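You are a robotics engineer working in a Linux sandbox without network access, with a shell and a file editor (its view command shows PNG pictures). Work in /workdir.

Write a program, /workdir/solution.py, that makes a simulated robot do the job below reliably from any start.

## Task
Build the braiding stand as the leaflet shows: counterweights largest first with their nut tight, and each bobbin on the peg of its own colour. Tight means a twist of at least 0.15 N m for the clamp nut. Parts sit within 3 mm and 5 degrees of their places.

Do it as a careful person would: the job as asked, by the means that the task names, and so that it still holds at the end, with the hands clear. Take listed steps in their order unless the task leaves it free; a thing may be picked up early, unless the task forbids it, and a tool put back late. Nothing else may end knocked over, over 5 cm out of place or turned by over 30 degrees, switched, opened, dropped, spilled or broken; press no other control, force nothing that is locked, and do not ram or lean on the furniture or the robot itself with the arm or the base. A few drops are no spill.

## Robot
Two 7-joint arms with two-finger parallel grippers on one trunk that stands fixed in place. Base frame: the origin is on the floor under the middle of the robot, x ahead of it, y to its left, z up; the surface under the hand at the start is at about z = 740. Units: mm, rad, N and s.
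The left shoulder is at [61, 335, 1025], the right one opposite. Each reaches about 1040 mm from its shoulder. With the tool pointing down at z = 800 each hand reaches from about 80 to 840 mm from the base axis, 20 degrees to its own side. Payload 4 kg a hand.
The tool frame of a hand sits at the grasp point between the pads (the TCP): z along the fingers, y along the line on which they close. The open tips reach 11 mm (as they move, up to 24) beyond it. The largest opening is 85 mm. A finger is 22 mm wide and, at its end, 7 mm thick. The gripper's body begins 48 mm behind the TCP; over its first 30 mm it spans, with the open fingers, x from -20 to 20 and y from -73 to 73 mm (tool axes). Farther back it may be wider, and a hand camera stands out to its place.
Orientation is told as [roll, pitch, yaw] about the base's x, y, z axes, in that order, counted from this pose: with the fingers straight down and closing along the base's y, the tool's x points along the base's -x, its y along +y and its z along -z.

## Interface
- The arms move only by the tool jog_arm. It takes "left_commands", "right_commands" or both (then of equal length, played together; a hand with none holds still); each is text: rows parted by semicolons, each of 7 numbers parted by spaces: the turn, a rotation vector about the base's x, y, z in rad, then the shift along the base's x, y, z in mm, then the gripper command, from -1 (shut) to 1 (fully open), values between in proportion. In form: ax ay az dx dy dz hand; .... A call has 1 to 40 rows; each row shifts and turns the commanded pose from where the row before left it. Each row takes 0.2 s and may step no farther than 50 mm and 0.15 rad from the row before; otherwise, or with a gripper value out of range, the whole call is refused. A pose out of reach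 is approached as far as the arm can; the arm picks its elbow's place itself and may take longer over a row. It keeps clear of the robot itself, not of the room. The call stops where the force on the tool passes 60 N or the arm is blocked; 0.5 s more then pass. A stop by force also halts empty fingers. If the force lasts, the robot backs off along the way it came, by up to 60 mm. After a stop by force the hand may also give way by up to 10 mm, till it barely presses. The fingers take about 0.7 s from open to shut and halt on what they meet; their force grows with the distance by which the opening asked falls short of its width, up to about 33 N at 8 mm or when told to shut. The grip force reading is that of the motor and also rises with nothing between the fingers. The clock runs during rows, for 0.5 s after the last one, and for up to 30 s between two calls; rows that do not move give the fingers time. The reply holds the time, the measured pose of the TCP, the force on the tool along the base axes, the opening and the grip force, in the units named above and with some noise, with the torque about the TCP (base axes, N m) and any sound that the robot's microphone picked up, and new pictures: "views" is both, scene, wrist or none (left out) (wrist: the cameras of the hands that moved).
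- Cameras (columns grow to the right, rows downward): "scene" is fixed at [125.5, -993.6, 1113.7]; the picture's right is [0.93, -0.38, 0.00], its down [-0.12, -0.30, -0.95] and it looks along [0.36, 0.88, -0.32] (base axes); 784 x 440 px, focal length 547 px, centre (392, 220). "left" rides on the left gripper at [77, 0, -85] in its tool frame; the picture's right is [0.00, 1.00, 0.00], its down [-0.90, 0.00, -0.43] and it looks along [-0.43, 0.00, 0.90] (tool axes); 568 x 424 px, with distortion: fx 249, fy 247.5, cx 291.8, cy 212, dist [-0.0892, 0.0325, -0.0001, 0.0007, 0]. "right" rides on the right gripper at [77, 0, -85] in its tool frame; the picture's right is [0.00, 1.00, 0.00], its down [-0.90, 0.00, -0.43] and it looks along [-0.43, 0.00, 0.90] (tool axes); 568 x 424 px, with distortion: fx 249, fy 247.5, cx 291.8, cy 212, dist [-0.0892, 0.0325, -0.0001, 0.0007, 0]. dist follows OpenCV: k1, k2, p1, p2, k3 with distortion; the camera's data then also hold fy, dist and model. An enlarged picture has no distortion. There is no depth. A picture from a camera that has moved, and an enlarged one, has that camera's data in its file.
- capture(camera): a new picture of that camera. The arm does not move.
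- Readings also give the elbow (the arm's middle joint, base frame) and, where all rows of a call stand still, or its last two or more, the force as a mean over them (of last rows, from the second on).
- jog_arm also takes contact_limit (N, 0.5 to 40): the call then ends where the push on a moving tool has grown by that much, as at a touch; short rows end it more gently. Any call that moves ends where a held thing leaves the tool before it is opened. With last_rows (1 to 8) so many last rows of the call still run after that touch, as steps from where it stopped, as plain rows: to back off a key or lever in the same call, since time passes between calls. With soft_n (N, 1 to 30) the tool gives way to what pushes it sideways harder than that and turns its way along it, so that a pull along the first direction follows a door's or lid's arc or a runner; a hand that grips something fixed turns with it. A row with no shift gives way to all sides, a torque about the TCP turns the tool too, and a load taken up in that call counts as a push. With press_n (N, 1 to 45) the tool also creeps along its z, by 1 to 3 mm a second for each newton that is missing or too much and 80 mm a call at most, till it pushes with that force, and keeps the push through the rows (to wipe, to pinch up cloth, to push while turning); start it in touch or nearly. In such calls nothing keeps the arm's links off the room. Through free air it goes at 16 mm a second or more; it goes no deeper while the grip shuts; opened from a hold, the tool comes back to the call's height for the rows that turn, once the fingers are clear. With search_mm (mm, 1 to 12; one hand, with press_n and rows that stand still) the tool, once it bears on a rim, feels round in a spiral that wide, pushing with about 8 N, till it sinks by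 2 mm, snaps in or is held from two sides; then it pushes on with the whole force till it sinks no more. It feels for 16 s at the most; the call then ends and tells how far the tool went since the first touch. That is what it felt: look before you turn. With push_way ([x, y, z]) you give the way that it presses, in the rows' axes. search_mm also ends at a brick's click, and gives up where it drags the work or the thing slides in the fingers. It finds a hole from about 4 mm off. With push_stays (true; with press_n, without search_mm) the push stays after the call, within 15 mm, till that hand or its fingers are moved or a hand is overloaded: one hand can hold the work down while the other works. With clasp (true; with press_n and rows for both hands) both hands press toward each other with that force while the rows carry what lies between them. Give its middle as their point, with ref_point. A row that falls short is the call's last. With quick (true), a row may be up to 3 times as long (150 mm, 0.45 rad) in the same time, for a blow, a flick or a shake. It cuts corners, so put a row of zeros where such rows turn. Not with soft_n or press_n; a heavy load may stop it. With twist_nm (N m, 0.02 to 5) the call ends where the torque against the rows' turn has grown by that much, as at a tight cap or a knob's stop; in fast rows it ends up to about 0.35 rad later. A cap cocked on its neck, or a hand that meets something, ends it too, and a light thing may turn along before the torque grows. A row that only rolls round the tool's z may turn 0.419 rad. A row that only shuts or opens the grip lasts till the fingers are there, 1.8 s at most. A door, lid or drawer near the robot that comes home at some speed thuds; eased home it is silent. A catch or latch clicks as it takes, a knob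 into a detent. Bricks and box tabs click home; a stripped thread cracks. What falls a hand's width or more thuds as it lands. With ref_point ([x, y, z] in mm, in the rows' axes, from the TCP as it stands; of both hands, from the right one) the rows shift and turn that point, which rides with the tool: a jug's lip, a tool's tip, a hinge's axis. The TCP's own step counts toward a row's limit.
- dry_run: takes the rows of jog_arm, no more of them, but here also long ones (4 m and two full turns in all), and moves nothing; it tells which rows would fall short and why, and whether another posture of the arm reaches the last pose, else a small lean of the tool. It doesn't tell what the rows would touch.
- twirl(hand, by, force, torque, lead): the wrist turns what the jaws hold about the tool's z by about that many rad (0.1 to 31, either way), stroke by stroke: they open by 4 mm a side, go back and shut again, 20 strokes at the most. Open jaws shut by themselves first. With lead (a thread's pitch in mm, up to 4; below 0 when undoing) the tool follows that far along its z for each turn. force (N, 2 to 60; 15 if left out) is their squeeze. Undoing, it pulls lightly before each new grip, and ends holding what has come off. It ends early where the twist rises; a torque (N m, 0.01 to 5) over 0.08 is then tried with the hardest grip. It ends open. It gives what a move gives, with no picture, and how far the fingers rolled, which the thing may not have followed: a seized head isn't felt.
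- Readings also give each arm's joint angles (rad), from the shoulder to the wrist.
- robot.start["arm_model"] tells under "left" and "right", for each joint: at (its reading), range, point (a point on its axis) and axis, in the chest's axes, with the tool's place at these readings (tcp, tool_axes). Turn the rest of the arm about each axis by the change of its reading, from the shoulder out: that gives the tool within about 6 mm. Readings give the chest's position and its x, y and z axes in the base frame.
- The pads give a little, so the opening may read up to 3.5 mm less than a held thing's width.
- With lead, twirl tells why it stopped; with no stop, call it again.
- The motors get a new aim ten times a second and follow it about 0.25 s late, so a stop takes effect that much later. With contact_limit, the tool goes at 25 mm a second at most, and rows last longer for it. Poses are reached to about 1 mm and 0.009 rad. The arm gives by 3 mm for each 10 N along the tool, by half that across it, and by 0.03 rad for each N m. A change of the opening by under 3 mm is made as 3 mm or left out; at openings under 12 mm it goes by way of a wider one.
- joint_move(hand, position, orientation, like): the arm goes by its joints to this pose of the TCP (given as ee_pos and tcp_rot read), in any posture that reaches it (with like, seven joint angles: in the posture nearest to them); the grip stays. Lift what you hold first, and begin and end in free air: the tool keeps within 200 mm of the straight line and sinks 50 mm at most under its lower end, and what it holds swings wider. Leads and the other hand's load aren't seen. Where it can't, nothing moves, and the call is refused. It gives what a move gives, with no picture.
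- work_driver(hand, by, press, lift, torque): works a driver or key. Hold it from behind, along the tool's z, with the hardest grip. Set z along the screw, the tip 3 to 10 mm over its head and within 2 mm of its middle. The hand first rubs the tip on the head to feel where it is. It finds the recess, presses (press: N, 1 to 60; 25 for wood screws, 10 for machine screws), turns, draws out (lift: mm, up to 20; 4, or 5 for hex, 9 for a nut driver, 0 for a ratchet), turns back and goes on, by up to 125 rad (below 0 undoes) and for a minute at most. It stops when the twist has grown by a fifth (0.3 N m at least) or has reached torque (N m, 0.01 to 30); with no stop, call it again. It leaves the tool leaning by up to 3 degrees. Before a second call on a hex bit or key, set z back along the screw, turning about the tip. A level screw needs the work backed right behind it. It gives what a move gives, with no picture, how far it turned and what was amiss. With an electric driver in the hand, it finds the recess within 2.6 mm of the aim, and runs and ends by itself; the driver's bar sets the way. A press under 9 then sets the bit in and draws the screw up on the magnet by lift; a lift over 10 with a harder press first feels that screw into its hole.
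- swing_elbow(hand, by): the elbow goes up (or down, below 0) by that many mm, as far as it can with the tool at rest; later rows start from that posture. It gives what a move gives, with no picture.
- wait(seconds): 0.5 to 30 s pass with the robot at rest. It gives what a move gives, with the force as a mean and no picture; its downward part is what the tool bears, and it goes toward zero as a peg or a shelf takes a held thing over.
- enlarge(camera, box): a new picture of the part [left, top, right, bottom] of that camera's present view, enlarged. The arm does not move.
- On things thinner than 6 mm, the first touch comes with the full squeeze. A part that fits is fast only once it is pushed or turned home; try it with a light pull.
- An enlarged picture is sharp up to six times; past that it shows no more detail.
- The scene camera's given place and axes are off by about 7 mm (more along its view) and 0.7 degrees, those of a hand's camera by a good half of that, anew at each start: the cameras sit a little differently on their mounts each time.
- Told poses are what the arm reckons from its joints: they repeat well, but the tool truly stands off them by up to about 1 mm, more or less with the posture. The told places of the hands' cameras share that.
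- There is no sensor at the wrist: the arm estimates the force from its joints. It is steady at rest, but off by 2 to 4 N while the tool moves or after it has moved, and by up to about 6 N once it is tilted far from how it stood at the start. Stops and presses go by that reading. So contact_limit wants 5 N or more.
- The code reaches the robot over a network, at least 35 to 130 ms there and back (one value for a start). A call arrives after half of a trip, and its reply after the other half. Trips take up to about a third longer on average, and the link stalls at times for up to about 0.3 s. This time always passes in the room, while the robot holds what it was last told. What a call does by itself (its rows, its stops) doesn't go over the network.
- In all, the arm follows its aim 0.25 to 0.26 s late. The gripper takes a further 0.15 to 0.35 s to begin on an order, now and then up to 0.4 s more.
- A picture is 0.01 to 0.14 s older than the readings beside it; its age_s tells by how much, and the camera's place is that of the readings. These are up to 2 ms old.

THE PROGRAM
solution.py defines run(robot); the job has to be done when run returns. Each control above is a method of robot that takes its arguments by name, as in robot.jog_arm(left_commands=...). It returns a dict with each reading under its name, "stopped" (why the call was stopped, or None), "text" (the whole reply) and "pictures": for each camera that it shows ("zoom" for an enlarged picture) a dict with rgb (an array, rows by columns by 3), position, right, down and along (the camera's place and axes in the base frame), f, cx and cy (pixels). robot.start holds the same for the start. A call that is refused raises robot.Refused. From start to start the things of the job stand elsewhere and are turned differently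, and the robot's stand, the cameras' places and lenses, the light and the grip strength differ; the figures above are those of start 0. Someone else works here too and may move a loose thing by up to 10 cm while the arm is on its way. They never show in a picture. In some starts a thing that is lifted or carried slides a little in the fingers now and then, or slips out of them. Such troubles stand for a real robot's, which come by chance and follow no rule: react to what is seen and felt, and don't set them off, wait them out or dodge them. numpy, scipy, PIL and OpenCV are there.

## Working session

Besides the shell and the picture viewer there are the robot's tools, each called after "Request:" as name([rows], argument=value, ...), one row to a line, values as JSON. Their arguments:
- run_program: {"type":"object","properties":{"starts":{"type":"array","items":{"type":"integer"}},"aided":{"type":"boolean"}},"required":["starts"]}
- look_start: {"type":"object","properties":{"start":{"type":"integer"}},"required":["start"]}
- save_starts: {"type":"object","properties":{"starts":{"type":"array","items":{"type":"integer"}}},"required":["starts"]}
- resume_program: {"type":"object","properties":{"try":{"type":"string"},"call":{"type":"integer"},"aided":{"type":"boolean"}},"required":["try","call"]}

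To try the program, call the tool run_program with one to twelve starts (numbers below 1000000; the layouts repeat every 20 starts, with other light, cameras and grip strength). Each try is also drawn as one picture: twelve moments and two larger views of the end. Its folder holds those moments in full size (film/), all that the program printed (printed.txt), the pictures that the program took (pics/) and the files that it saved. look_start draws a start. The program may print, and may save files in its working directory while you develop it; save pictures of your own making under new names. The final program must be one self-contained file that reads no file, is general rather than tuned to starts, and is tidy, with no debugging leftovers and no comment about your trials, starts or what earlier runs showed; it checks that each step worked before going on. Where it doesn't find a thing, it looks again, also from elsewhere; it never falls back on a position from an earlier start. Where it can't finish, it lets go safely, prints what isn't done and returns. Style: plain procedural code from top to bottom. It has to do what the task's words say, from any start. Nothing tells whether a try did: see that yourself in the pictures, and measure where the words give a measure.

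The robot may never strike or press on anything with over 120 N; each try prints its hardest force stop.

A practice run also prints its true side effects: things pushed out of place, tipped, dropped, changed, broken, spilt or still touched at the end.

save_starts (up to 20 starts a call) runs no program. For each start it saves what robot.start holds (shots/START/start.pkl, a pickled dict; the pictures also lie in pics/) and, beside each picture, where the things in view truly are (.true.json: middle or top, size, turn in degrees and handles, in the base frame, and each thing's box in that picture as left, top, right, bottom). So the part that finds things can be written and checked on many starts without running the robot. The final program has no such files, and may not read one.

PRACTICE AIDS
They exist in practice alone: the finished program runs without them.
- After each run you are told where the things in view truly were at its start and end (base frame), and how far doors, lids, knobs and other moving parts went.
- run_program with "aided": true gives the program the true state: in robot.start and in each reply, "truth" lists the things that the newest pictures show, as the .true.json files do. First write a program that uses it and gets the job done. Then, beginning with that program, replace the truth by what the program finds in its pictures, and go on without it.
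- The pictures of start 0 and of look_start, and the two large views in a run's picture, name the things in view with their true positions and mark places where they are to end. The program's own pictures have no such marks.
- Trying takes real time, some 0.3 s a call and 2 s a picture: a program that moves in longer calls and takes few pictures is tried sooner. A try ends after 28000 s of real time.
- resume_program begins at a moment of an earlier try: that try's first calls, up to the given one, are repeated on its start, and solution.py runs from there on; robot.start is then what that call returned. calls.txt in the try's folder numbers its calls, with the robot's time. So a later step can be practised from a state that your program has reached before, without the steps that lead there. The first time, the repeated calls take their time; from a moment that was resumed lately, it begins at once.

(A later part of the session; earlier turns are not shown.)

```bash
cd /workdir; sed -n 145,205p dev/p2_vision.py; cat dev/p3_world.py
```

```text
    return numbers, on_edge / max(in_sight.sum(), 1), in_sight.mean()


# ---------------------------------------------------------------- finding things
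def with_grid(view):
    """A copy of the view with a level grid over the part of the table that it shows, and the leaflet hidden."""
    view = {key: value for key, value in view.items() if key not in PATCHES and key not in MATERIALS}
    view["free"] = view["free"].copy()
    if WORLD["leaflet"] is not None:
        corners = [(s * LEAFLET_HALF_WIDTH, v) for s in (-1, 1) for v in np.linspace(0, LEAFLET_LENGTH, 12)]
        points = leaflet_points(WORLD["leaflet"], corners)
        points = points[(points - view["origin"]) @ view["axes"][:, 2] > 30]
        if len(points) > 2:
            hide(view, points, 0)
    view["grid"] = np.stack(np.meshgrid(np.arange(120, 1000, 20.0), np.arange(-820, 900, 20.0), indexing="ij"), -1)
    shown = view["grid"][sample(view["free"], grid_pixels(view, 20)) > 0]
    shown = shown if len(shown) else view["origin"][None, :2]
    spans = [np.arange(low - 50, high + 50, GRID) for low, high in zip(shown.min(0), shown.max(0))]
    view["grid"] = np.stack(np.meshgrid(*spans, indexing="ij"), -1)
    return view


def grid_pixels(view, height):
    cells = np.dstack([view["grid"], np.full(view["grid"].shape[:2], WORLD["table"] + height)])
    pixels, rays = project(view, cells).astype(np.float32), cells - view["origin"]
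    pixels[np.linalg.norm(rays, axis=2) > np.minimum(-2.0 * rays[..., 2], 750)] = -10
    return pixels


def plan_pixels(view, height):
    """Where the cells of the grid, at this height over the table, lie in the picture."""
    if ("plan", height) not in view:
        view["plan", height] = grid_pixels(view, height)
    return view["plan", height]


def plan_share(view, name, height, stencil, least_seen=0.6):
    """At each cell: the share of a material under a stencil laid there."""
    pixels, stencil = plan_pixels(view, height), stencil.astype(np.float32) / stencil.sum()
    seen = cv2.filter2D(sample(view["free"], pixels), -1, stencil, borderType=cv2.BORDER_CONSTANT)
    share = cv2.filter2D(sample(material(view, name), pixels), -1, stencil, borderType=cv2.BORDER_CONSTANT)
    return np.clip(share / np.maximum(seen, least_seen), 0, 1)


def ring(inner, outer):
    steps = GRID * np.arange(-int(outer / GRID), int(outer / GRID) + 1)
    radius = np.hypot(steps[:, None], steps[None, :])
    return (radius >= inner) & (radius <= outer)


def peaks(view, score, least, spacing, most=12):
    score, found = score.copy(), []
    while len(found) < most and score.max() > least:
        i, j = np.unravel_index(score.argmax(), score.shape)
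        found.append((np.array([*view["grid"][i, j], WORLD["table"]]), float(score[i, j])))
        cv2.circle(score, (int(j), int(i)), int(spacing / GRID), 0.0, -1)
    return found


def base_outline(pose, colours=tuple(PATCHES), holes=tuple(LEG_PLACES)):
    parts = [circle([*peg_place(colour), 0.3], PATCH_RADIUS, 36) for colour in colours]
# ---------------------------------------------------------------- keeping track of the things
def list_jobs():
    """The steps in the leaflet's order. A seat is the place of the part's foot in the base's axes; the entry is how
    far above it the part meets its rod, peg, hole or legs."""
    jobs = [(kind, kind, kind, (0, 0, 9.0 * k), ROD_HEIGHT - 9.0 * k) for k, kind in enumerate(WEIGHTS)]
    jobs += [("nut", "nut", "nut", (0, 0, 36.0), ROD_HEIGHT - 36.0)]
    jobs += [(f"leg {k + 1}", "leg", "leg", (*place, -TENON), TENON) for k, place in enumerate(LEG_PLACES)]
    jobs += [(f"rail {k + 1}", "rail", "rail", (0, y, LEG_SHOULDER - TENON), HEIGHT["leg"] - LEG_SHOULDER)
             for k, y in enumerate((42.0, -42.0))]
    jobs += [(colour + " bobbin", "bobbin", colour, (*peg_place(colour), 0.3), PEG_HEIGHT) for colour in BOBBIN_ORDER]
    jobs += [("top", "top", "top", (0, 0, HEIGHT["leg"] - TENON - SOCKET), SOCKET)]
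    return [dict(zip(("name", "kind", "label", "seat", "entry"), job)) for job in jobs]


def has_gone(view, thing):
    """Whether the picture shows bare table where the thing was last seen."""
    kind = thing["kind"]
    if kind == "rack":
        points = patch(-100, 100, -20, 20, RACK_HEIGHT, 20)
    elif kind == "leg":
        points = np.array([(0, 0, z) for z in range(40, 180, 15)])
    else:
        points = part_points(kind) * [0.7, 0.6 if kind == "rail" else 0.7, 0] + (HEIGHT[kind] - 2) * UP
    points = placed_at([*thing["at"][:2], thing["yaw"]], points)
    if kind == "leg":
        wood, seen = share_at(view, "wood", points)
        return seen > 0.7 and wood < 0.15 and np.linalg.norm(view["origin"] - thing["at"]) < 500
    table, seen = share_at(view, "table", points)
    return seen > 0.7 and table > 0.5


def note_sightings(view):
    """Brings the list of loose things up to date with a picture."""
    things = [thing for thing in WORLD["loose"] if not has_gone(view, thing)]
    for part in find_parts(view):
        kind, weight = part["kind"], part["score"] ** 4
        votes = {kind: weight}
        if kind == "bobbin":
            colours = thread_votes(view, part["at"])
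            votes = {colour: weight * (0.03 + count / (sum(colours.values()) + 8)) for colour, count in colours.items()}
        part["sharpness"] = weight / np.linalg.norm(view["origin"] - part["at"])
        near = {"top": 70, "rack": 60}.get(kind, 20)
        same = [thing for thing in things if apart(thing["at"], part["at"]) < near
                and (thing["kind"] == kind or not {kind, thing["kind"]} & {"top", "rack", "leg"})]
        if not same:
            things.append({**part, "votes": votes})
            continue
        for label, vote in votes.items():
            same[0]["votes"][label] = same[0]["votes"].get(label, 0) + vote
        if part["sharpness"] > same[0]["sharpness"]:
            same[0].update(part, yaw=same[0]["yaw"] if kind == "top" else part["yaw"])
    WORLD["loose"] = things


def share_out():
    """Gives each open step the loose thing that fits it best; returns the pairs."""
    jobs, things = WORLD["jobs"], WORLD["loose"]
    votes = np.array([[thing["votes"].get(job["label"], 0) for thing in things] for job in jobs]).reshape(len(jobs), -1)
    pairs = [(jobs[i], things[k]) for i, k in zip(*linear_sum_assignment(-np.sqrt(votes))) if votes[i, k] > 0.015]
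    for job, thing in pairs:
        thing["kind"] = job["kind"]
    return pairs


def forget(thing):
    WORLD["loose"] = [other for other in WORLD["loose"] if other is not thing]


def columns_of(kind, at, yaw):
    """A thing as upright cylinders (x, y, radius, top)."""
    if kind == "leg":
        return [(*at[:2], 10, at[2] + LEG_SHOULDER), (*at[:2], 7, at[2] + HEIGHT[kind])]
    if kind == "rack":
        return [(*(at + x * heading(yaw))[:2], 29, at[2] + RACK_HEIGHT) for x in np.linspace(-85, 85, 7)]
    if kind == "rail":
        return [(*(at + x * heading(yaw))[:2], 14, at[2] + HEIGHT[kind]) for x in np.linspace(-36, 36, 7)]
    return [(*at[:2], RADIUS[kind], at[2] + HEIGHT[kind])]


def obstacles(but=None):
    """Everything that stands on the table, but for one loose thing and the leaflet, as upright cylinders."""
    x, y, deck, yaw = WORLD["base"]
    columns = [(x, y, BASE_RADIUS, deck), (x, y, 3, deck + ROD_HEIGHT)]
    columns += [(*on_base(*peg_place(colour))[:2], 4, deck + PEG_HEIGHT) for colour in PATCHES]
    for job in WORLD["built"]:
        columns += columns_of(job["kind"], on_base(*job["seat"]), yaw)
    wanted = [thing for _, thing in share_out()]
    for thing in WORLD["loose"]:
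        if thing is not but and (thing["score"] > 0.65 or any(thing is other for other in wanted)):
            columns += columns_of(thing["kind"], thing["at"], thing["yaw"])
    return np.array(columns)


# ---------------------------------------------------------------- planning
# A pose is (x, y, z, yaw, tilt). The yaw counts on through whole turns, as the wrist does.
def raised(pose, height):
    return pose + [0, 0, height, 0, 0]


def all_axes(poses):
    return Rotation.from_euler("ZY", poses[:, 3:], degrees=True).as_matrix() @ TOOL_DOWN


def clearance(points, poses, columns):
    """For each pose, the least distance between these points of the tool and the cylinders or the leaflet."""
    cloud = (poses[:, None, :3] + points @ all_axes(poses).transpose(0, 2, 1)).astype(np.float32)
    least = np.full(len(poses), 40.0)
    low, high = cloud.min(1), cloud.max(1)
    for x, y, radius, top in columns:
        near = (low[:, 2] < top + 40) & (np.maximum(low[:, :2] - (x, y), (x, y) - high[:, :2]).max(1) < radius + 40)
        part = cloud[near]
        gaps = np.maximum(np.hypot(part[..., 0] - x, part[..., 1] - y) - radius, part[..., 2] - top)
        least[near] = np.minimum(least[near], gaps.min(1))
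    if WORLD["leaflet"] is not None:
        back, across, up = np.moveaxis((cloud - [*WORLD["leaflet"][:2], WORLD["table"]]) @ turn_z(WORLD["leaflet"][2]), 2, 0)
        sine, cosine = heading(LEAFLET_LEAN)[1::-1]
        gaps = np.max([up * cosine - back * sine, abs(across) - LEAFLET_HALF_WIDTH, up - LEAFLET_LENGTH * sine - 3], 0)
        least = np.minimum(least, gaps.min(1) - 6)
    return least


def middle_yaw(hand, place):
    """The tool's yaw at this place with the wrist in the middle of its range."""
    return bearing(np.asarray(place)[..., :3].T - SHOULDER[hand].reshape((3,) + (1,) * (np.ndim(place) - 1))) + 180


def strain(hand, poses):
    """For each pose, a cost that grows as the arm nears a limit; infinite beyond it."""
    fingers = all_axes(poses)[:, :, 2]
    wrist = poses[:, :3] - WRIST_BACK * fingers
    length = np.linalg.norm(wrist - SHOULDER[hand], axis=1)
    ahead = (wrist - SHOULDER[hand]) / length[:, None]
    above = UP - ahead * ahead[:, 2:]
    above /= np.linalg.norm(above, axis=1, keepdims=True)
    cosine = np.clip((length ** 2 + FOREARM ** 2 - UPPER_ARM ** 2) / (2 * length * FOREARM), -1, 1)[:, None]
    bend = np.arccos(((cosine * ahead - np.sqrt(1 - cosine ** 2) * above) * fingers).sum(1).clip(-1, 1))
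    lean = np.arccos(ahead[:, 2]) - np.arcsin(FOREARM / UPPER_ARM * np.sqrt(1 - cosine[:, 0] ** 2))
    twist = abs(poses[:, 3] - middle_yaw(hand, wrist))
    cost = (12 * ramp(length, 690, 727) ** 2 + 12 * ramp(length, 340, 285) ** 2 + 12 * ramp(bend, 0.6, 0.3) ** 2
            + 12 * ramp(bend, 1.75, 1.97) ** 2 + 12 * ramp(twist, 110, 175) ** 2
            + 20 * ramp(lean, 0.25, 0) + 20 * ramp(-SIDE[hand] * poses[:, 1], 60, 330))
    return np.where((length < 727) & (length > 285) & (bend > 0.3) & (bend < 1.97) & (twist < 175), cost, np.inf)


def grip_width(kind):
    return {"top": 54.0, "leg": 14.0}.get(kind, 2 * RADIUS[kind])


def open_gap(kind):
    return grip_width(kind) + 14


def grasps(kind, seated):
    """The ways to grip a part: the tilt, the tips' height on the part, the shift ahead and aside, and a cost."""
    tilts = [0, 4, -4, 8, -8, 14, -14, 20, 26, 32]
    if kind == "nut":
        return [(tilt, 4.0, 0, 0, 0) for tilt in tilts[:1 if seated else None]]
    if kind == "rail":
        return [(tilt, 1.5, ahead, 0, abs(ahead) / 2) for tilt in tilts for ahead in (0, 6, -6)]
    if kind == "top":
        return [(tilt, 2.0, 0, aside, 0) for tilt in tilts for aside in (48, -48)]
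    if kind == "bobbin":
        return [(tilt, height, 0, 0, cost) for tilt in tilts for height, cost in ((4.0, 0), (16.0, 3))]
    return [(tilt, 150.0 if kind == "leg" else 1.2, 0, 0, 0) for tilt in tilts]


def grasp_poses(kind, grasp, foot, yaws):
    """The tool's poses, at these yaws, with this grasp on a part whose foot is here."""
    tilt, height, ahead, aside, _ = grasp
    sine, cosine = heading(tilt)[1::-1]
    tips = height + 11 * abs(sine)
    reach = tip_reach(grip_width(kind))
    offset = [ahead + reach * sine - max(HEIGHT[kind] - tips, 0) / 2 * sine / cosine, aside, tips + reach * cosine]
    return np.array([[*(foot + turn_z(yaw) @ offset), yaw, tilt] for yaw in yaws])


def grasp_costs(hand, kind, grasp, foot, yaw, turns, rise, columns):
    """The poses for a grasp at each turn against the part's yaw, and what each costs in room and reach."""
    middle = middle_yaw(hand, foot)
    poses = grasp_poses(kind, grasp, foot, middle + wrap(yaw + turns - middle))
    costs = (strain(hand, poses) + strain(hand, raised(poses, rise))) / 2
    good = np.isfinite(costs)
    if good.any():
        room = clearance(hand_points(open_gap(kind), 9), poses[good], columns[columns[:, 3] > foot[2] + 1])
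        costs[good] += np.where(room > 1.5, 60 * ramp(room, 14, 0) ** 2, np.inf)
    return poses, costs


def plan_move(kind, thing, goal, hands=tuple(SIDE)):
    """The best way for one hand to take a loose thing to a goal (foot, yaw, entry, seated), or None."""
    turns = np.arange(0, 360, 180.0 if kind == "rail" else 10.0)
    tied = np.where(wrap(turns[:, None] - turns, 180) == 0, 0, np.inf if kind in ("rail", "top") else 0)
    columns, best = obstacles(thing), None
    for hand in hands:
        here = pose_now(hand)
        for grasp in grasps(kind, goal["seated"]):
            own = grasp[4] + 0.6 * abs(grasp[0])
            if best is not None and own > best["cost"]:
                continue
            picks, pick_costs = grasp_costs(hand, kind, grasp, thing["at"], thing["yaw"], turns, LOOK_HEIGHT, columns)
            if not np.isfinite(pick_costs).any():
                continue
            puts, put_costs = grasp_costs(hand, kind, grasp, goal["foot"], goal["yaw"], turns, goal["entry"] + HOVER, columns)
            change = abs(picks - here) @ [0.01, 0.01, 0, 0.02, 0.1]
            pick_costs += change + 6 * ramp(change, 0.3, 0.8)
            costs = own + pick_costs[:, None] + put_costs + tied + 0.015 * abs(picks[:, None, 3] - puts[:, 3])
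            i, k = np.unravel_index(costs.argmin(), costs.shape)
            if costs[i, k] < (best["cost"] if best else np.inf):
                best = {"hand": hand, "grasp": grasp, "pick": picks[i], "put": puts[k], "cost": costs[i, k], "goal": goal}
    return best


def carried_points(hand):
    points, held = hand_points(WORLD["reply"][hand + "_finger_gap"], 14), ARM[hand]["held"]
    return points if held is None else np.vstack([points, held["foot"] + part_points(held["kind"]) @ held["axes"].T])


def plan_route(hand, goal):
    """The corners of the shortest way to a pose that keeps clear of the things and within the arm's reach."""
    start, points, columns = pose_now(hand), carried_points(hand), obstacles()

    def drawn_in(pose, pull, level):
        inward = np.array([440, SIDE[hand] * 150]) - pose[:2]
        return np.array([*(pose[:2] + inward * min(1, pull / (np.linalg.norm(inward) + 1e-6))), level, *pose[3:]])

    def size(change):
        return np.hypot(np.linalg.norm(change[..., :3], axis=-1), 1.6 * np.linalg.norm(change[..., 3:], axis=-1))

    ways = [np.array([start, goal])]
    for level in max(start[2], goal[2]) + np.array([0, 25, 50, 90, 140, 200, 270]):
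        for first, last in itertools.product((0, 70, 160, 280), repeat=2):
            middle = [drawn_in(start, first, level), drawn_in(goal, last, level)]
            ways.append(np.array([start, *middle, goal]))
            if first or last:
                ways.append(np.array([start, drawn_in(start, 0, level), *middle, drawn_in(goal, 0, level), goal]))
                ways.append(np.array([start, raised(start, 25), *middle, raised(goal, 25), goal]))
    best, best_cost = None, np.inf
    for length, way in sorted(((size(np.diff(way, axis=0)).sum(), way) for way in ways), key=lambda pair: pair[0]):
        if length > best_cost:
            break
        poses = np.vstack([np.linspace(a, b, 2 + int(size(b - a) / 14))[1:] for a, b in zip(way, way[1:])])
        cost = length + strain(hand, poses[min(2, len(poses) - 1):]).mean() * 5
        if cost < best_cost:
            room = clearance(points, poses, columns)
            cost += 150 * (ramp(room, 24, 0) ** 2).sum() + 3000 * ramp(room, 4, -10).sum()
        if cost < best_cost:
            best, best_cost = way, cost
    if best is None:
        raise Trouble(f"the {hand} arm has no way to {np.round(goal[:3])}")
    return [b for a, b in zip(best, best[1:]) if size(b - a) > 0.01] or [goal]
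```

```bash
cd /workdir; cat dev/p4_motion.py dev/p5_skills.py
```

```text
# ---------------------------------------------------------------- moving
def noted(reply):
    WORLD["reply"] = reply
    return reply


def tool_now(hand):
    return measured_tool(WORLD["reply"], hand)


def pose_now(hand):
    position, axes = tool_now(hand)
    roll = np.degrees(WORLD["reply"][hand + "_joint angles"][6])
    about = middle_yaw(hand, position - WRIST_BACK * axes[:, 2]) - SIDE[hand] * roll
    yaw = about + wrap(bearing(axes[:, 1]) - 90 - about)
    return np.array([*position, yaw, np.degrees(np.arctan2(-axes[:, 2] @ heading(yaw), -axes[2, 2]))])


def rows_through(hand, corners, step, turn_step=8.2):
    """Rows (turn and shift) from where the tool stands through these poses, with a pause at each corner."""
    start, axes, rows = pose_now(hand), tool_now(hand)[1], []
    askew = Rotation.from_matrix(axes @ tool_axes(*start[3:]).T).as_rotvec()
    for corner in corners:
        change = corner - start
        turn = np.hypot(*change[3:]) + np.degrees(np.linalg.norm(askew))
        count = 1 + int(max(np.linalg.norm(change[:3]) / step, turn / turn_step))
        rows += [np.zeros(6)] if rows else []
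        for share in np.arange(1, count + 1) / count:
            ahead = Rotation.from_rotvec(askew * (1 - share)).as_matrix() @ tool_axes(*(start + share * change)[3:])
            rows.append(np.r_[Rotation.from_matrix(ahead @ axes.T).as_rotvec(), change[:3] / count])
            axes = ahead
        start, askew = corner, np.zeros(3)
    return rows


def commands(hand, rows):
    grip = ARM[hand]["gap"] / 42.5 - 1
    return {hand + "_commands": "; ".join(" ".join(f"{value:.5f}" for value in (*row, grip)) for row in rows)}


def play(robot, hand, rows, views="none", **options):
    """Plays rows with the hand's present grip, up to the first stop; returns the last reply."""
    for first in range(0, len(rows), 40):
        reply = noted(robot.jog_arm(**commands(hand, rows[first:first + 40]), **options,
                                    views=views if first + 40 >= len(rows) else "none"))
        if reply["stopped"]:
            break
    held = ARM[hand]["held"]
    if held is not None and reply[hand + "_finger_gap"] < grip_width(held["kind"]) - 6:
        ARM[hand]["held"] = None
        raise Trouble(f"the {held['kind']} has left the fingers")
    return reply


def move(robot, hand, corners, step=48.0, rest=0, **options):
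    """Moves through poses and checks that the tool got there."""
    reply = play(robot, hand, rows_through(hand, corners, step) + [np.zeros(6)] * rest, **options)
    miss = pose_now(hand) - corners[-1]
    if reply["stopped"] or np.linalg.norm(miss[:3]) > 8 or abs(wrap(miss[3:])).max() > 5:
        raise Trouble(f"the {hand} arm stopped {np.linalg.norm(miss[:3]):.0f} mm short: {reply['stopped']}")
    return reply


def set_gap(robot, hand, gap, views="none"):
    """Opens or shuts the fingers and returns the opening that they reach."""
    ARM[hand]["gap"] = gap
    return play(robot, hand, [np.zeros(6)], views)[hand + "_finger_gap"]


def settle_arm(robot, hand, pose):
    """Takes the arm by its joints to a pose in free air, with the elbow up and the wrist unwound."""
    middle = middle_yaw(hand, pose)
    like = [-SIDE[hand] * np.radians(middle - 180) - 0.15, 0.4, -0.25, 1.3, 0.1, 1.4, -SIDE[hand] * np.radians(pose[3] - middle)]
    orientation = Rotation.from_matrix(tool_axes(*pose[3:]) @ TOOL_DOWN).as_euler("xyz")
    noted(robot.joint_move(hand=hand, position=list(pose[:3]), orientation=list(orientation), like=like))


def is_twisted(hand):
    """Whether the elbow has wandered so far round that a joint may soon meet its end."""
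    angles = WORLD["reply"][hand + "_joint angles"]
    return angles[1] < -0.05 or abs(angles[2]) > 1.35


def falls_short(robot, hand, corners):
    reply = robot.dry_run(**commands(hand, rows_through(hand, corners, 250, 50)[:40]))
    return bool(reply.get(hand + " hand would fall short"))


def park(robot, hand):
    """Takes a hand out of the other's way and sets its arm straight."""
    if np.linalg.norm(pose_now(hand) - HOME[hand]) > 30:
        ARM[hand]["gap"] = 85.0 if ARM[hand]["held"] is None else 0.0
        way = plan_route(hand, HOME[hand])
        if falls_short(robot, hand, way):
            noted(robot.swing_elbow(hand=hand, by=150))
        move(robot, hand, way)
    if is_twisted(hand):
        settle_arm(robot, hand, HOME[hand])


def travel(robot, hand, pose, onward=(), **options):
    """Goes to a pose round the things in the way, in a posture that reaches the onward poses too."""
    way = plan_route(hand, pose)
    if falls_short(robot, hand, [*way, *onward]):
        noted(robot.swing_elbow(hand=hand, by=150))
        if falls_short(robot, hand, [*way, *onward]):
            park(robot, hand)
            settle_arm(robot, hand, HOME[hand])
            way = plan_route(hand, pose)
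    return move(robot, hand, way, **options)


def picture_of(reply, hand):
    return make_view(reply, hand, reply["pictures"][hand])


def look_from(robot, hand, pose, onward=()):
    """Goes to a pose and takes a picture there with the hand's camera."""
    return picture_of(travel(robot, hand, pose, onward, rest=2, views="wrist"), hand)


def glance_from(robot, hand, pose):
    """The same, straight through free air."""
    return picture_of(move(robot, hand, [pose], rest=2, views="wrist"), hand)


# ---------------------------------------------------------------- looking round
def calibration_poses(hand):
    """Four poses that look at the base from all round."""
    poses = []
    for twist, tilt in ((-140, -10), (-60, 14), (30, 18), (115, -5)):
        yaw = middle_yaw(hand, WORLD["base"]) - SIDE[hand] * twist
        pose = np.array([*(WORLD["base"][:3] - tool_axes(yaw, tilt) @ [-17, 0, 184]), yaw, tilt])
        pose[2] = max(pose[2], WORLD["table"] + 215)
        while not strain(hand, pose[None])[0] < 25 and pose[0] > 300:
            pose[:2] += 5 * heading(middle_yaw(hand, pose))[:2]
        poses.append(pose)
    return poses


def calibrate(hand, views):
    """Finds how the hand's camera sits on its mount, together with the base's pose."""
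    guess = [*WORLD["base"][:2], WORLD["table"] + BASE_HEIGHT, WORLD["base"][3], 0, 0, 0, 0, 0, 0]
    numbers, on_edge, _ = fit_outline(views, lambda numbers, _: base_outline(numbers[:4]), guess,
                                      [30, 30, 0.02, 10, 8, 8, 8, 12, 12, 12], (14, 9, 6, 4, 2.5),
                                      lambda numbers, view: mounted(view, numbers[4:]))
    if on_edge < 0.6:
        raise Trouble(f"the {hand} camera's pictures do not fit the base")
    WORLD["base"] = numbers[:4]
    ARM[hand].update(mount=numbers[4:], calibrated=True)


def survey_pose(hand, x, y, tilt):
    place = np.array([x, SIDE[hand] * y, WORLD["table"] + 345])
    return np.array([*place, 180 + SIDE[hand] * 8, tilt])


def survey(robot):
    """Unwinds both arms, finds the base, calibrates both cameras on it and lists what lies on the table."""
    views = []
    for hand in SIDE:
        play(robot, hand, rows_through(hand, [raised(pose_now(hand), WORLD["table"] + 360 - pose_now(hand)[2])], 48))
    for hand in sorted(SIDE, key=lambda hand: -abs(pose_now(hand)[1])):
        settle_arm(robot, hand, HOME[hand])
    for hand in SIDE:
        views += [glance_from(robot, hand, survey_pose(hand, *spot)) for spot in SURVEY_SPOTS[:2]]
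        move(robot, hand, [HOME[hand]])
    WORLD["base"] = find_base(views)
    for hand, spot in [(hand, spot) for spot in SURVEY_SPOTS[2:] for hand in SIDE]:
        if WORLD["base"] is None:
            views.append(glance_from(robot, hand, survey_pose(hand, *spot)))
            move(robot, hand, [HOME[hand]])
            WORLD["base"] = find_base(views)
    if WORLD["base"] is None:
        raise Trouble("the base is not in sight")
    for hand in SIDE:
        poses = calibration_poses(hand)
        move(robot, hand, [raised(poses[0], 60)])
        views += [glance_from(robot, hand, pose) for pose in poses]
        move(robot, hand, [raised(poses[-1], 40), HOME[hand]])
        settle_arm(robot, hand, HOME[hand])
        calibrate(hand, [view for view in views if view["hand"] == hand])
    views = [picture_of(view["reply"], view["hand"]) for view in views]
    WORLD["leaflet"] = find_leaflet(views)
    for view in views:
        note_sightings(view)


def loose_part(robot, job):
    """The loose things that may serve for a step; looks from other places while there is none."""
    for hand, spot in [(None, None)] + [(hand, spot) for spot in SURVEY_SPOTS for hand in SIDE]:
        if hand is not None:
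            park(robot, OTHER[hand])
            ARM[hand]["gap"] = 85.0
            note_sightings(look_from(robot, hand, survey_pose(hand, *spot)))
        things = [thing for other, thing in share_out() if other["label"] == job["label"]]
        if things:
            return things
    raise Trouble(f"the {job['name']} is not in sight")


# ---------------------------------------------------------------- taking a part
def seat_goal(job):
    return {"foot": on_base(*job["seat"]), "yaw": WORLD["base"][3], "entry": job["entry"], "seated": True}


def table_goals(kind, thing):
    """Free places on the table where a part may be set down, the handiest first."""
    columns = obstacles(thing)
    spots = np.array([(x, y, WORLD["table"]) for x in np.arange(290, 640, 20.0) for y in np.arange(-300, 301, 20.0)])
    room = (np.linalg.norm(spots[:, None, :2] - columns[:, :2], axis=2) - columns[:, 2]).min(1)
    room -= 47 if kind == "rail" else RADIUS[kind]
    costs = 0.5 * abs(spots[:, 1]) + 0.2 * abs(spots[:, 0] - 400) - 3 * np.minimum(room, 50)
    return [{"foot": spots[k], "yaw": 0.0, "entry": 50.0, "seated": False} for k in costs.argsort()[:40:4] if room[k] > 10]


def plan_step(job, things):
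    """How to bring one of the things to its seat or, failing that, to where the other hand can take it on."""
    kind, goal = job["kind"], seat_goal(job)
    plans = [(plan_move(kind, thing, goal), thing) for thing in things]
    plan, thing = min(plans, key=lambda pair: pair[0]["cost"] if pair[0] else np.inf)
    if kind != "leg" and (plan is None or plan["cost"] > 75):
        for spot in table_goals(kind, thing):
            first = plan_move(kind, thing, spot)
            second = plan_move(kind, {"at": spot["foot"], "yaw": spot["yaw"]}, goal)
            if first and second and (plan is None or max(first["cost"], second["cost"]) + 25 < plan["cost"]):
                return first, thing
    if plan is None:
        raise Trouble(f"no hand can bring the {job['name']} to its place")
    return plan, thing


def measure_loose(view, thing):
    """Measures a loose thing in a close picture; tells whether it is there."""
    kind = thing["kind"]
    turn = {"top": (90, 3), "nut": (15, 5), "rail": (6, 3)}.get(kind, (0, 1))
    reach = 16 if kind == "top" else 7.5
    stages = [([reach, reach, 0, 0, 0, 0], [1.5] * 6), ([1.5, 1.5, 0, 0, 0, turn[0]], [1.5] * 5 + [turn[1]]),
              ([1, 1, 0, 0, 0, turn[0] and 2], [0.5] * 5 + [1])]
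    lean = 1.0 if kind == "leg" else 0.03
    foot, axes, on_edge = fit_part(view, kind, thing["at"], turn_z(thing["yaw"]), stages, [3, 3, 0.03, lean, lean, 5])
    if on_edge < 0.45:
        return False
    middle = foot + (165 if kind == "leg" else 0) * axes[:, 2]
    thing.update(at=np.array([*middle[:2], thing["at"][2]]), yaw=bearing(axes[:, 0]))
    return True


def approach(robot, job):
    """Brings a hand over the part and measures it there, again if it has moved; returns the plan and the part."""
    for _ in range(7):
        plan, thing = plan_step(job, loose_part(robot, job))
        hand = plan["hand"]
        park(robot, OTHER[hand])
        if is_twisted(hand):
            park(robot, hand)
        ARM[hand]["gap"] = 85.0
        view = look_from(robot, hand, raised(plan["pick"], LOOK_HEIGHT), [plan["pick"]])
        note_sightings(view)
        if not any(other is thing and step["label"] == job["label"] for step, other in share_out()):
            continue
        if not measure_loose(view, thing):
            forget(thing)
            continue
        plan = plan_move(job["kind"], thing, plan["goal"], [hand])
        if plan and (abs(plan["pick"] - pose_now(hand)) < [25, 25, np.inf, 25, 9]).all():
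            return plan, thing
    raise Trouble(f"the {job['name']} is not where it seemed to be")


def line_up(robot, hand, pose, tolerance):
    """Goes to a pose nearby and corrects what the joints leave over."""
    for _ in range(4):
        move(robot, hand, [pose], step=25.0, rest=1)
        miss = pose_now(hand) - pose
        if np.hypot(*miss[:2]) < tolerance:
            break


def pick_up(robot, job):
    """Grips the part for a step and lifts it; returns the plan for it."""
    plan, thing = approach(robot, job)
    hand, kind, pose = plan["hand"], job["kind"], plan["pick"]
    ARM[hand]["gap"] = open_gap(kind)
    line_up(robot, hand, raised(pose, HEIGHT[kind] - plan["grasp"][1] + 8), 0.8)
    move(robot, hand, [pose], step=5.0, contact_limit=10)
    gap = set_gap(robot, hand, 0.0, "wrist")
    if not -4.5 < gap - grip_width(kind) < 3:
        raise Trouble(f"the fingers shut to {gap:.1f} mm on the {job['name']}")
    position, axes = tool_now(hand)
    foot = (thing["at"] - position) @ axes
    foot[1] = -plan["grasp"][3]
    yaw = pose[3] + wrap(thing["yaw"] - pose[3], 180) if kind == "rail" else thing["yaw"]
    ARM[hand]["held"] = {"kind": kind, "foot": foot, "axes": axes.T @ turn_z(yaw), "height": plan["grasp"][1]}
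    learn_grip(picture_of(WORLD["reply"], hand))
    forget(thing)
    move(robot, hand, [raised(pose, 20)], step=8.0)
    move(robot, hand, [raised(pose, LOOK_HEIGHT)])
    return plan


# ---------------------------------------------------------------- putting a part in its place
def held_part(hand):
    position, axes = tool_now(hand)
    held = ARM[hand]["held"]
    return held["kind"], position + axes @ held["foot"], axes @ held["axes"]


def fit_held(view, foot, axes, stages, free=True):
    """Fits the held part in a picture; the guess and the result are in the tool's frame."""
    held, (position, tool) = ARM[view["hand"]]["held"], view["tool"]
    kind, give = held["kind"], 5 if free else 0.03
    spread = [5, 2, give, give, give, 3] if kind == "top" else [5, 1, give, 0.1, give, 1 if kind == "rail" else 10]
    foot, axes, on_edge = fit_part(view, kind, position + tool @ foot, tool @ axes, stages, spread,
                                   (held["height"] + HEIGHT[kind]) / 2)
    return (foot - position) @ tool, tool.T @ axes, on_edge


def learn_grip(view):
    """Notes where the part sits in the fingers, and how it looks there, while it still stands where it stood."""
    held = ARM[view["hand"]]["held"]
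    turn = 15 if held["kind"] == "nut" else 0
    foot, axes, on_edge = fit_held(view, held["foot"], held["axes"], [([2, 0, 0, 0, 0, turn], [0.5] * 5 + [3])], False)
    if on_edge > 0.45:
        held.update(foot=foot, axes=axes)
    held["looks"] = fit_held(view, held["foot"], held["axes"], [([0] * 6, [1] * 6)])


def measure_held(view):
    """Compares the part in the fingers with how it looked before, and notes how it has slid."""
    held = ARM[view["hand"]]["held"]
    foot, axes, on_edge = held["looks"]
    now = fit_held(view, foot, axes, [([0] * 6, [1] * 6)])
    turn = np.degrees(Rotation.from_matrix(now[1] @ axes.T).as_rotvec())
    shift = now[0] - foot
    across = np.linalg.norm(np.cross(shift, foot - CAMERA_AT)) / np.linalg.norm(foot - CAMERA_AT)
    if now[2] > on_edge - 0.15 and np.linalg.norm(shift) < 2 and across < 0.6 and abs(turn[1]) < 2.5:
        return True
    wide = fit_held(view, foot, axes, [([6, 0, 12, 0, 16, 0], [1.5] * 4 + [2] * 2), ([1, 0, 1, 0, 1.5, 0], [0.5] * 6)])
    now = max(now, wide, key=lambda fit: fit[2])
    if now[2] > 0.45:
        turn = now[1] @ axes.T
        held.update(foot=now[0] + turn @ (held["foot"] - foot), axes=turn @ held["axes"], looks=now)
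    return now[2] > 0.45


def holding_pose(hand, goal, near):
    """The tool's pose, with a yaw near the given one, that has the held part upright with its foot at the goal."""
    held = ARM[hand]["held"]
    tilt = np.degrees(np.arctan2(held["axes"][0, 2], -held["axes"][2, 2]))
    yaw = near[3]
    if held["kind"] in ("rail", "top"):
        yaw += wrap(goal["yaw"] - bearing(tool_axes(yaw, tilt) @ held["axes"][:, 0]), 180)
    return np.array([*(goal["foot"] - tool_axes(yaw, tilt) @ held["foot"]), yaw, tilt])


def lower_to(robot, hand, pose, step):
    """Lowers the tool toward a pose till it meets something; returns how far above the pose it ends."""
    play(robot, hand, rows_through(hand, [pose], step), contact_limit=7)
    return pose_now(hand)[2] - pose[2]


def insert(robot, hand, job, near):
    """Lines the held part up over its seat and slides it home, feeling for the way where it catches."""
    pose = holding_pose(hand, seat_goal(job), near)
    line_up(robot, hand, raised(pose, job["entry"] + 4), 0.35)
    allowed = job["entry"] - 1.5 if job["kind"] == "nut" else 2.0
    for width in (2, 4, 6, None):
        left = lower_to(robot, hand, raised(pose, -4), 3.0) - 4
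        if left < allowed:
            return
        if width is None:
            raise Trouble(f"the {job['name']} stops {left:.1f} mm above its seat")
        play(robot, hand, [np.zeros(6)] * 2, press_n=8, search_mm=width, push_way=[0, 0, -1])
        pose[:2] = pose_now(hand)[:2]


def let_go(robot, hand, rise):
    kind = ARM[hand]["held"]["kind"]
    ARM[hand]["held"] = None
    set_gap(robot, hand, open_gap(kind) - 3)
    move(robot, hand, [raised(pose_now(hand), rise)], step=15.0)


def tighten(robot, hand):
    for _ in range(5):
        reply = noted(robot.twirl(hand=hand, by=31, force=15, torque=0.2, lead=1.0))
        if reply["stopped"]:
            break


def put_in(robot, job, plan):
    hand, goal = plan["hand"], plan["goal"]
    view = look_from(robot, hand, raised(holding_pose(hand, goal, plan["put"]), goal["entry"] + HOVER), [plan["put"]])
    measure_held(view)
    if not goal["seated"]:
        lower_to(robot, hand, raised(holding_pose(hand, goal, plan["put"]), -3), 4.0)
        WORLD["loose"].append({"kind": job["kind"], "at": goal["foot"], "yaw": goal["yaw"], "score": 1.0,
                               "sharpness": 0.0, "votes": {job["label"]: 2.0}})
        let_go(robot, hand, LOOK_HEIGHT)
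        return False
    refit_base(view, held_part(hand))
    insert(robot, hand, job, plan["put"])
    if job["kind"] == "nut":
        tighten(robot, hand)
    let_go(robot, hand, max(goal["entry"], HEIGHT[job["kind"]] - plan["grasp"][1]) + HOVER)
    return True


# ---------------------------------------------------------------- the job
def begin(robot):
    WORLD.update(reply=robot.start, table=TABLE, base=None, leaflet=None, loose=[], built=[], jobs=list_jobs())
    for hand in SIDE:
        ARM[hand] = {"mount": np.zeros(6), "calibrated": False, "gap": 85.0, "held": None}
    survey(robot)


def build(robot):
    while WORLD["jobs"]:
        job = WORLD["jobs"][0]
        if put_in(robot, job, pick_up(robot, job)):
            WORLD["built"].append(WORLD["jobs"].pop(0))


def run(robot):
    begin(robot)
    build(robot)
```

```bash
cd /workdir; cat dev/hooks.py dev/build.py dev/ol.py; ls runs | tail -30; ls runs/013_start0 | head -30
```

```text
# ================================================================ DEV HOOKS
import pickle, traceback, time, base64, zlib, os, sys
np.set_printoptions(precision=1, suppress=True, linewidth=220)
_LOG, _N, _T = [], [0], {}
_TXT = open("dev.txt", "w")
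def dp(*a):
    print(f"[{_N[0]} t{WORLD.get('reply', {}).get('t', 0):.0f}]", *a, file=_TXT, flush=True)
class _Robot:
    def __init__(s, r): s._r, s.start, s.Refused = r, r.start, r.Refused
    def __getattr__(s, name):
        def f(**k):
            _N[0] += 1
            r = getattr(s._r, name)(**k)
            h = k.get("hand") or ("left" if "left_commands" in k else "right")
            opts = {a: b for a, b in k.items() if "commands" not in a and a not in ("views", "like", "position", "orientation")}
            if h + "_ee_pos" in r:
                dp("   ", name, h[0], len(k.get(h + "_commands", "").split(";")), opts or "", np.array(r[h + "_ee_pos"]), "F", np.array(r[h + "_wrist_force"]), "gap", r[h + "_finger_gap"], "q", np.array(r[h + "_joint angles"]), (r["stopped"] or "").split("; the commanded")[0].replace("the force on the tool changed by as much as was asked", "TOUCH"))
            extra = [l for l in r["text"].split("\n") if l and not l.startswith(("t:", "left_", "right_", "chest", "truth", "stopped")) and "joints allow" not in l]
            if extra and (name != "dry_run" or any("fall short" in a for a in r)) and (name != "jog_arm" or r["stopped"] or k.get("views") == "none"): dp("      text:", " | ".join(extra)[:600])
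            rec = {a: b for a, b in r.items() if a != "pictures"}
            rec["pictures"] = {a: {**b, "rgb": np.asarray(b["rgb"], np.uint8)} for a, b in r.get("pictures", {}).items()}
            if rec["pictures"]: _LOG.append((_N[0], name, rec))
            for t in r.get("truth", []) or []: _T[t["name"], tuple(t["centre"])] = t
            return r
        return f
def _wrap(name, after=None, before=None):
    g = globals(); f = g[name]
    def w(*a, **k):
        if before: before(*a, **k)
        t0 = time.process_time(); r = f(*a, **k)
        if after: after(r, time.process_time() - t0, *a, **k)
        return r
    g[name] = w
def _draw(view, outline, tag):
    im = np.asarray(view["reply"]["pictures"][view["hand"]]["rgb"], np.uint8)[..., ::-1].copy()
    im[view["free"] == 0] = im[view["free"] == 0] // 2 + np.array([50, 0, 0], np.uint8)
    px = project(view, outline); k = 2
    lo = np.clip(px.min(0) - 50, 0, [500, 380]).astype(int); hi = np.clip(px.max(0) + 50, lo + 20, [568, 424]).astype(int)
    k = int(np.clip(560 / (hi - lo).max(), 1, 4))
    im = cv2.resize(im[lo[1]:hi[1], lo[0]:hi[0]], None, fx=k, fy=k, interpolation=cv2.INTER_CUBIC)
    for p in (px - lo + 0.5) * k - 0.5:
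        if abs(p).max() < 4000: cv2.circle(im, (int(p[0] * 16), int(p[1] * 16)), 12, (255, 0, 255), -1, cv2.LINE_AA, 4)
    cv2.imwrite(f"fit_{_N[0]:03d}_{tag}.jpg", im, [1, 92])
def _after_fit(r, dt, view, kind, foot, axes, *a):
    fr = turn_z(bearing(view["tool"][1][:, 1]) - 90)
    dp("fit", kind, "foot", r[0], "d", (r[0] - foot) @ fr, "rot", np.degrees(Rotation.from_matrix(r[1] @ axes.T).as_rotvec()) @ fr, "edge %.2f cpu %.1f" % (r[2], dt))
    _draw(view, r[0] + part_outline(kind, (view["origin"] - r[0]) @ r[1])[0] @ r[1].T, kind.replace(" ", ""))
_wrap("fit_part", _after_fit)
_B = [None]
_wrap("refit_base", lambda r, dt, view, *a: dp("base", r, np.round(WORLD["base"], 2).tolist(), "d", np.round(WORLD["base"] - _B[0], 2).tolist()), lambda *a: _B.__setitem__(0, WORLD["base"].copy()))
_wrap("calibrate", lambda r, dt, h, v: dp("calibrate", h, WORLD["base"], ARM[h]["mount"]))
_wrap("plan_step", lambda r, dt, job, th: dp("plan", job["name"], r[0]["hand"], r[0]["grasp"], r[0]["pick"], r[0]["put"], "cost %.0f" % r[0]["cost"], "" if r[0]["goal"]["seated"] else "RELAY", "cpu %.1f" % dt))
_wrap("plan_route", lambda r, dt, h, g: dp("route", len(r), np.array(r)[:, 2], "cpu %.1f" % dt))
_H = [None]
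_wrap("measure_held", lambda r, dt, v: dp("held", r, "SLID" if abs(ARM[v["hand"]]["held"]["foot"] - _H[0]).max() > 0 else "", ARM[v["hand"]]["held"]["foot"] - _H[0]), lambda v: _H.__setitem__(0, ARM[v["hand"]]["held"]["foot"].copy()))
_wrap("falls_short", lambda r, dt, *a: r and dp("WOULD FALL SHORT"))
_wrap("lower_to", lambda r, dt, *a: dp("lowered, left %.1f" % r))
def _state():
    return pickle.dumps(({k: v for k, v in WORLD.items() if k != "reply"}, ARM))
def _ckpt(robot, job):
    dp("==== STEP", job["name"]); open(f"state_{_N[0]:03d}.pkl", "wb").write(_state())
_wrap("pick_up", None, _ckpt)
_wrap("survey", lambda r, dt, robot: dp("survey cpu %.0f" % dt, WORLD["leaflet"], [(j["label"], *np.round(t["at"][:2]).astype(int).tolist(), round(float(t["votes"][j["label"]]), 1)) for j, t in share_out()], len(WORLD["loose"])))
_run = run
def run(robot):
    robot = _Robot(robot)
    try:
        if _RESUME:
            _N[0], blob = _RESUME
            w, a = pickle.loads(zlib.decompress(base64.b64decode(blob))); WORLD.update(w, reply=robot.start); ARM.update(a)
            globals()["begin"] = lambda robot: None
        exec(_EXTRA, globals())
        _run(robot)
    except BaseException as e:
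        dp(traceback.format_exc()); print("EXC", repr(e)[:200])
    finally:
        print("left:", [j["name"] for j in WORLD.get("jobs", [])][:3], "calls", _N[0], "cpu %.0f" % time.process_time())
        pickle.dump(_LOG, open("log.pkl", "wb")); open("state_end.pkl", "wb").write(_state())
"""build.py [clean] | [resume RUN CALL] [extra FILE]"""
import sys,glob,base64,zlib
a=sys.argv[1:]
src=''.join(open(f).read().rstrip('\n')+'\n\n\n' for f in sorted(glob.glob('/workdir/dev/p[0-9]_*.py'))).rstrip('\n')+'\n'
open('/workdir/dev/lib.py','w').write(src)
if 'clean' not in a:
    res=None; extra=''
    if 'resume' in a:
        run,call=a[a.index('resume')+1:][:2]
        res=(int(call),base64.b64encode(zlib.compress(open(f'/workdir/runs/{run}/state_{int(call):03d}.pkl','rb').read())).decode())
    if 'extra' in a: extra=open(a[a.index('extra')+1]).read()
    src+=open('/workdir/dev/hooks.py').read()+f'_RESUME={res!r}\n_EXTRA={extra!r}\n'
open('/workdir/solution.py','w').write(src)
compile(src,'solution.py','exec'); print('built',src.count('\n'),'lines')
import pickle,glob,sys,time
exec(open('/workdir/dev/lib.py').read())
np.set_printoptions(precision=2,suppress=True,linewidth=200)
def load_run(run,state='end'):
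    w,a=pickle.load(open(f'/workdir/runs/{run}/state_{state}.pkl','rb')); WORLD.clear(); WORLD.update(w); ARM.update(a)
    return {n:r for n,_,r in pickle.load(open(f'/workdir/runs/{run}/log.pkl','rb'))}
def view_of(r):
    h=[k for k in r['pictures'] if k in SIDE][0]; WORLD['reply']=r
    return make_view(r,h,r['pictures'][h])
def crop(view,pts=None,k=5,box=None,gain=1.0):
    im=np.asarray(view['reply']['pictures'][view['hand']]['rgb'],np.uint8)[...,::-1].copy()
    im=(255*(im/255.)**gain).astype(np.uint8)
    px=project(view,pts) if pts is not None else np.zeros((0,2))
    lo,hi=(np.array(box[:2]),np.array(box[2:])) if box else (np.maximum(px.min(0)-15,0).astype(int),(px.max(0)+15).astype(int))
    im=cv2.resize(im[lo[1]:hi[1],lo[0]:hi[0]],None,fx=k,fy=k,interpolation=cv2.INTER_CUBIC)
    for p in (px-lo+0.5)*k-0.5:
        if abs(p).max()<4000: cv2.circle(im,(int(p[0]*16),int(p[1]*16)),14,(255,0,255),-1,cv2.LINE_AA,4)
    return im
def save(ims,name='/tmp/a.png',cols=None):
    cols=cols or len(ims); rows=[]
    for k in range(0,len(ims),cols):
        h=max(i.shape[0] for i in ims[k:k+cols]); rows.append(np.hstack([np.pad(i,((0,h-i.shape[0]),(0,4),(0,0))) for i in ims[k:k+cols]]))
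    w=max(r.shape[1] for r in rows); cv2.imwrite(name,np.vstack([np.pad(r,((0,4),(0,w-r.shape[1]),(0,0))) for r in rows]))
002_start0
003_start5
004_start0
005_start0
006_start0
006_start10
006_start16
006_start5
007_start20
007_start21
007_start22
007_start23
007_start24
007_start25
007_start26
007_start27
007_start28
007_start29
007_start30
007_start31
008_start0
009_start0
010_start0
011_start0
012_start0
013_start0
013_start1
013_start4
013_start5
calls.txt
dev.txt
film
film.png
fit_026_largestweight.jpg
fit_029_largestweight.jpg
fit_033_largestweight.jpg
fit_042_largeweight.jpg
fit_046_largeweight.jpg
fit_050_largeweight.jpg
fit_059_smallweight.jpg
fit_062_smallweight.jpg
fit_066_smallweight.jpg
fit_077_smallestweight.jpg
fit_080_smallestweight.jpg
fit_084_smallestweight.jpg
fit_095_nut.jpg
fit_098_nut.jpg
fit_102_nut.jpg
fit_114_leg.jpg
fit_117_leg.jpg
fit_121_leg.jpg
fit_129_leg.jpg
fit_132_leg.jpg
fit_136_leg.jpg
fit_144_leg.jpg
fit_147_leg.jpg
fit_151_leg.jpg
fit_157_leg.jpg
fit_160_leg.jpg
```

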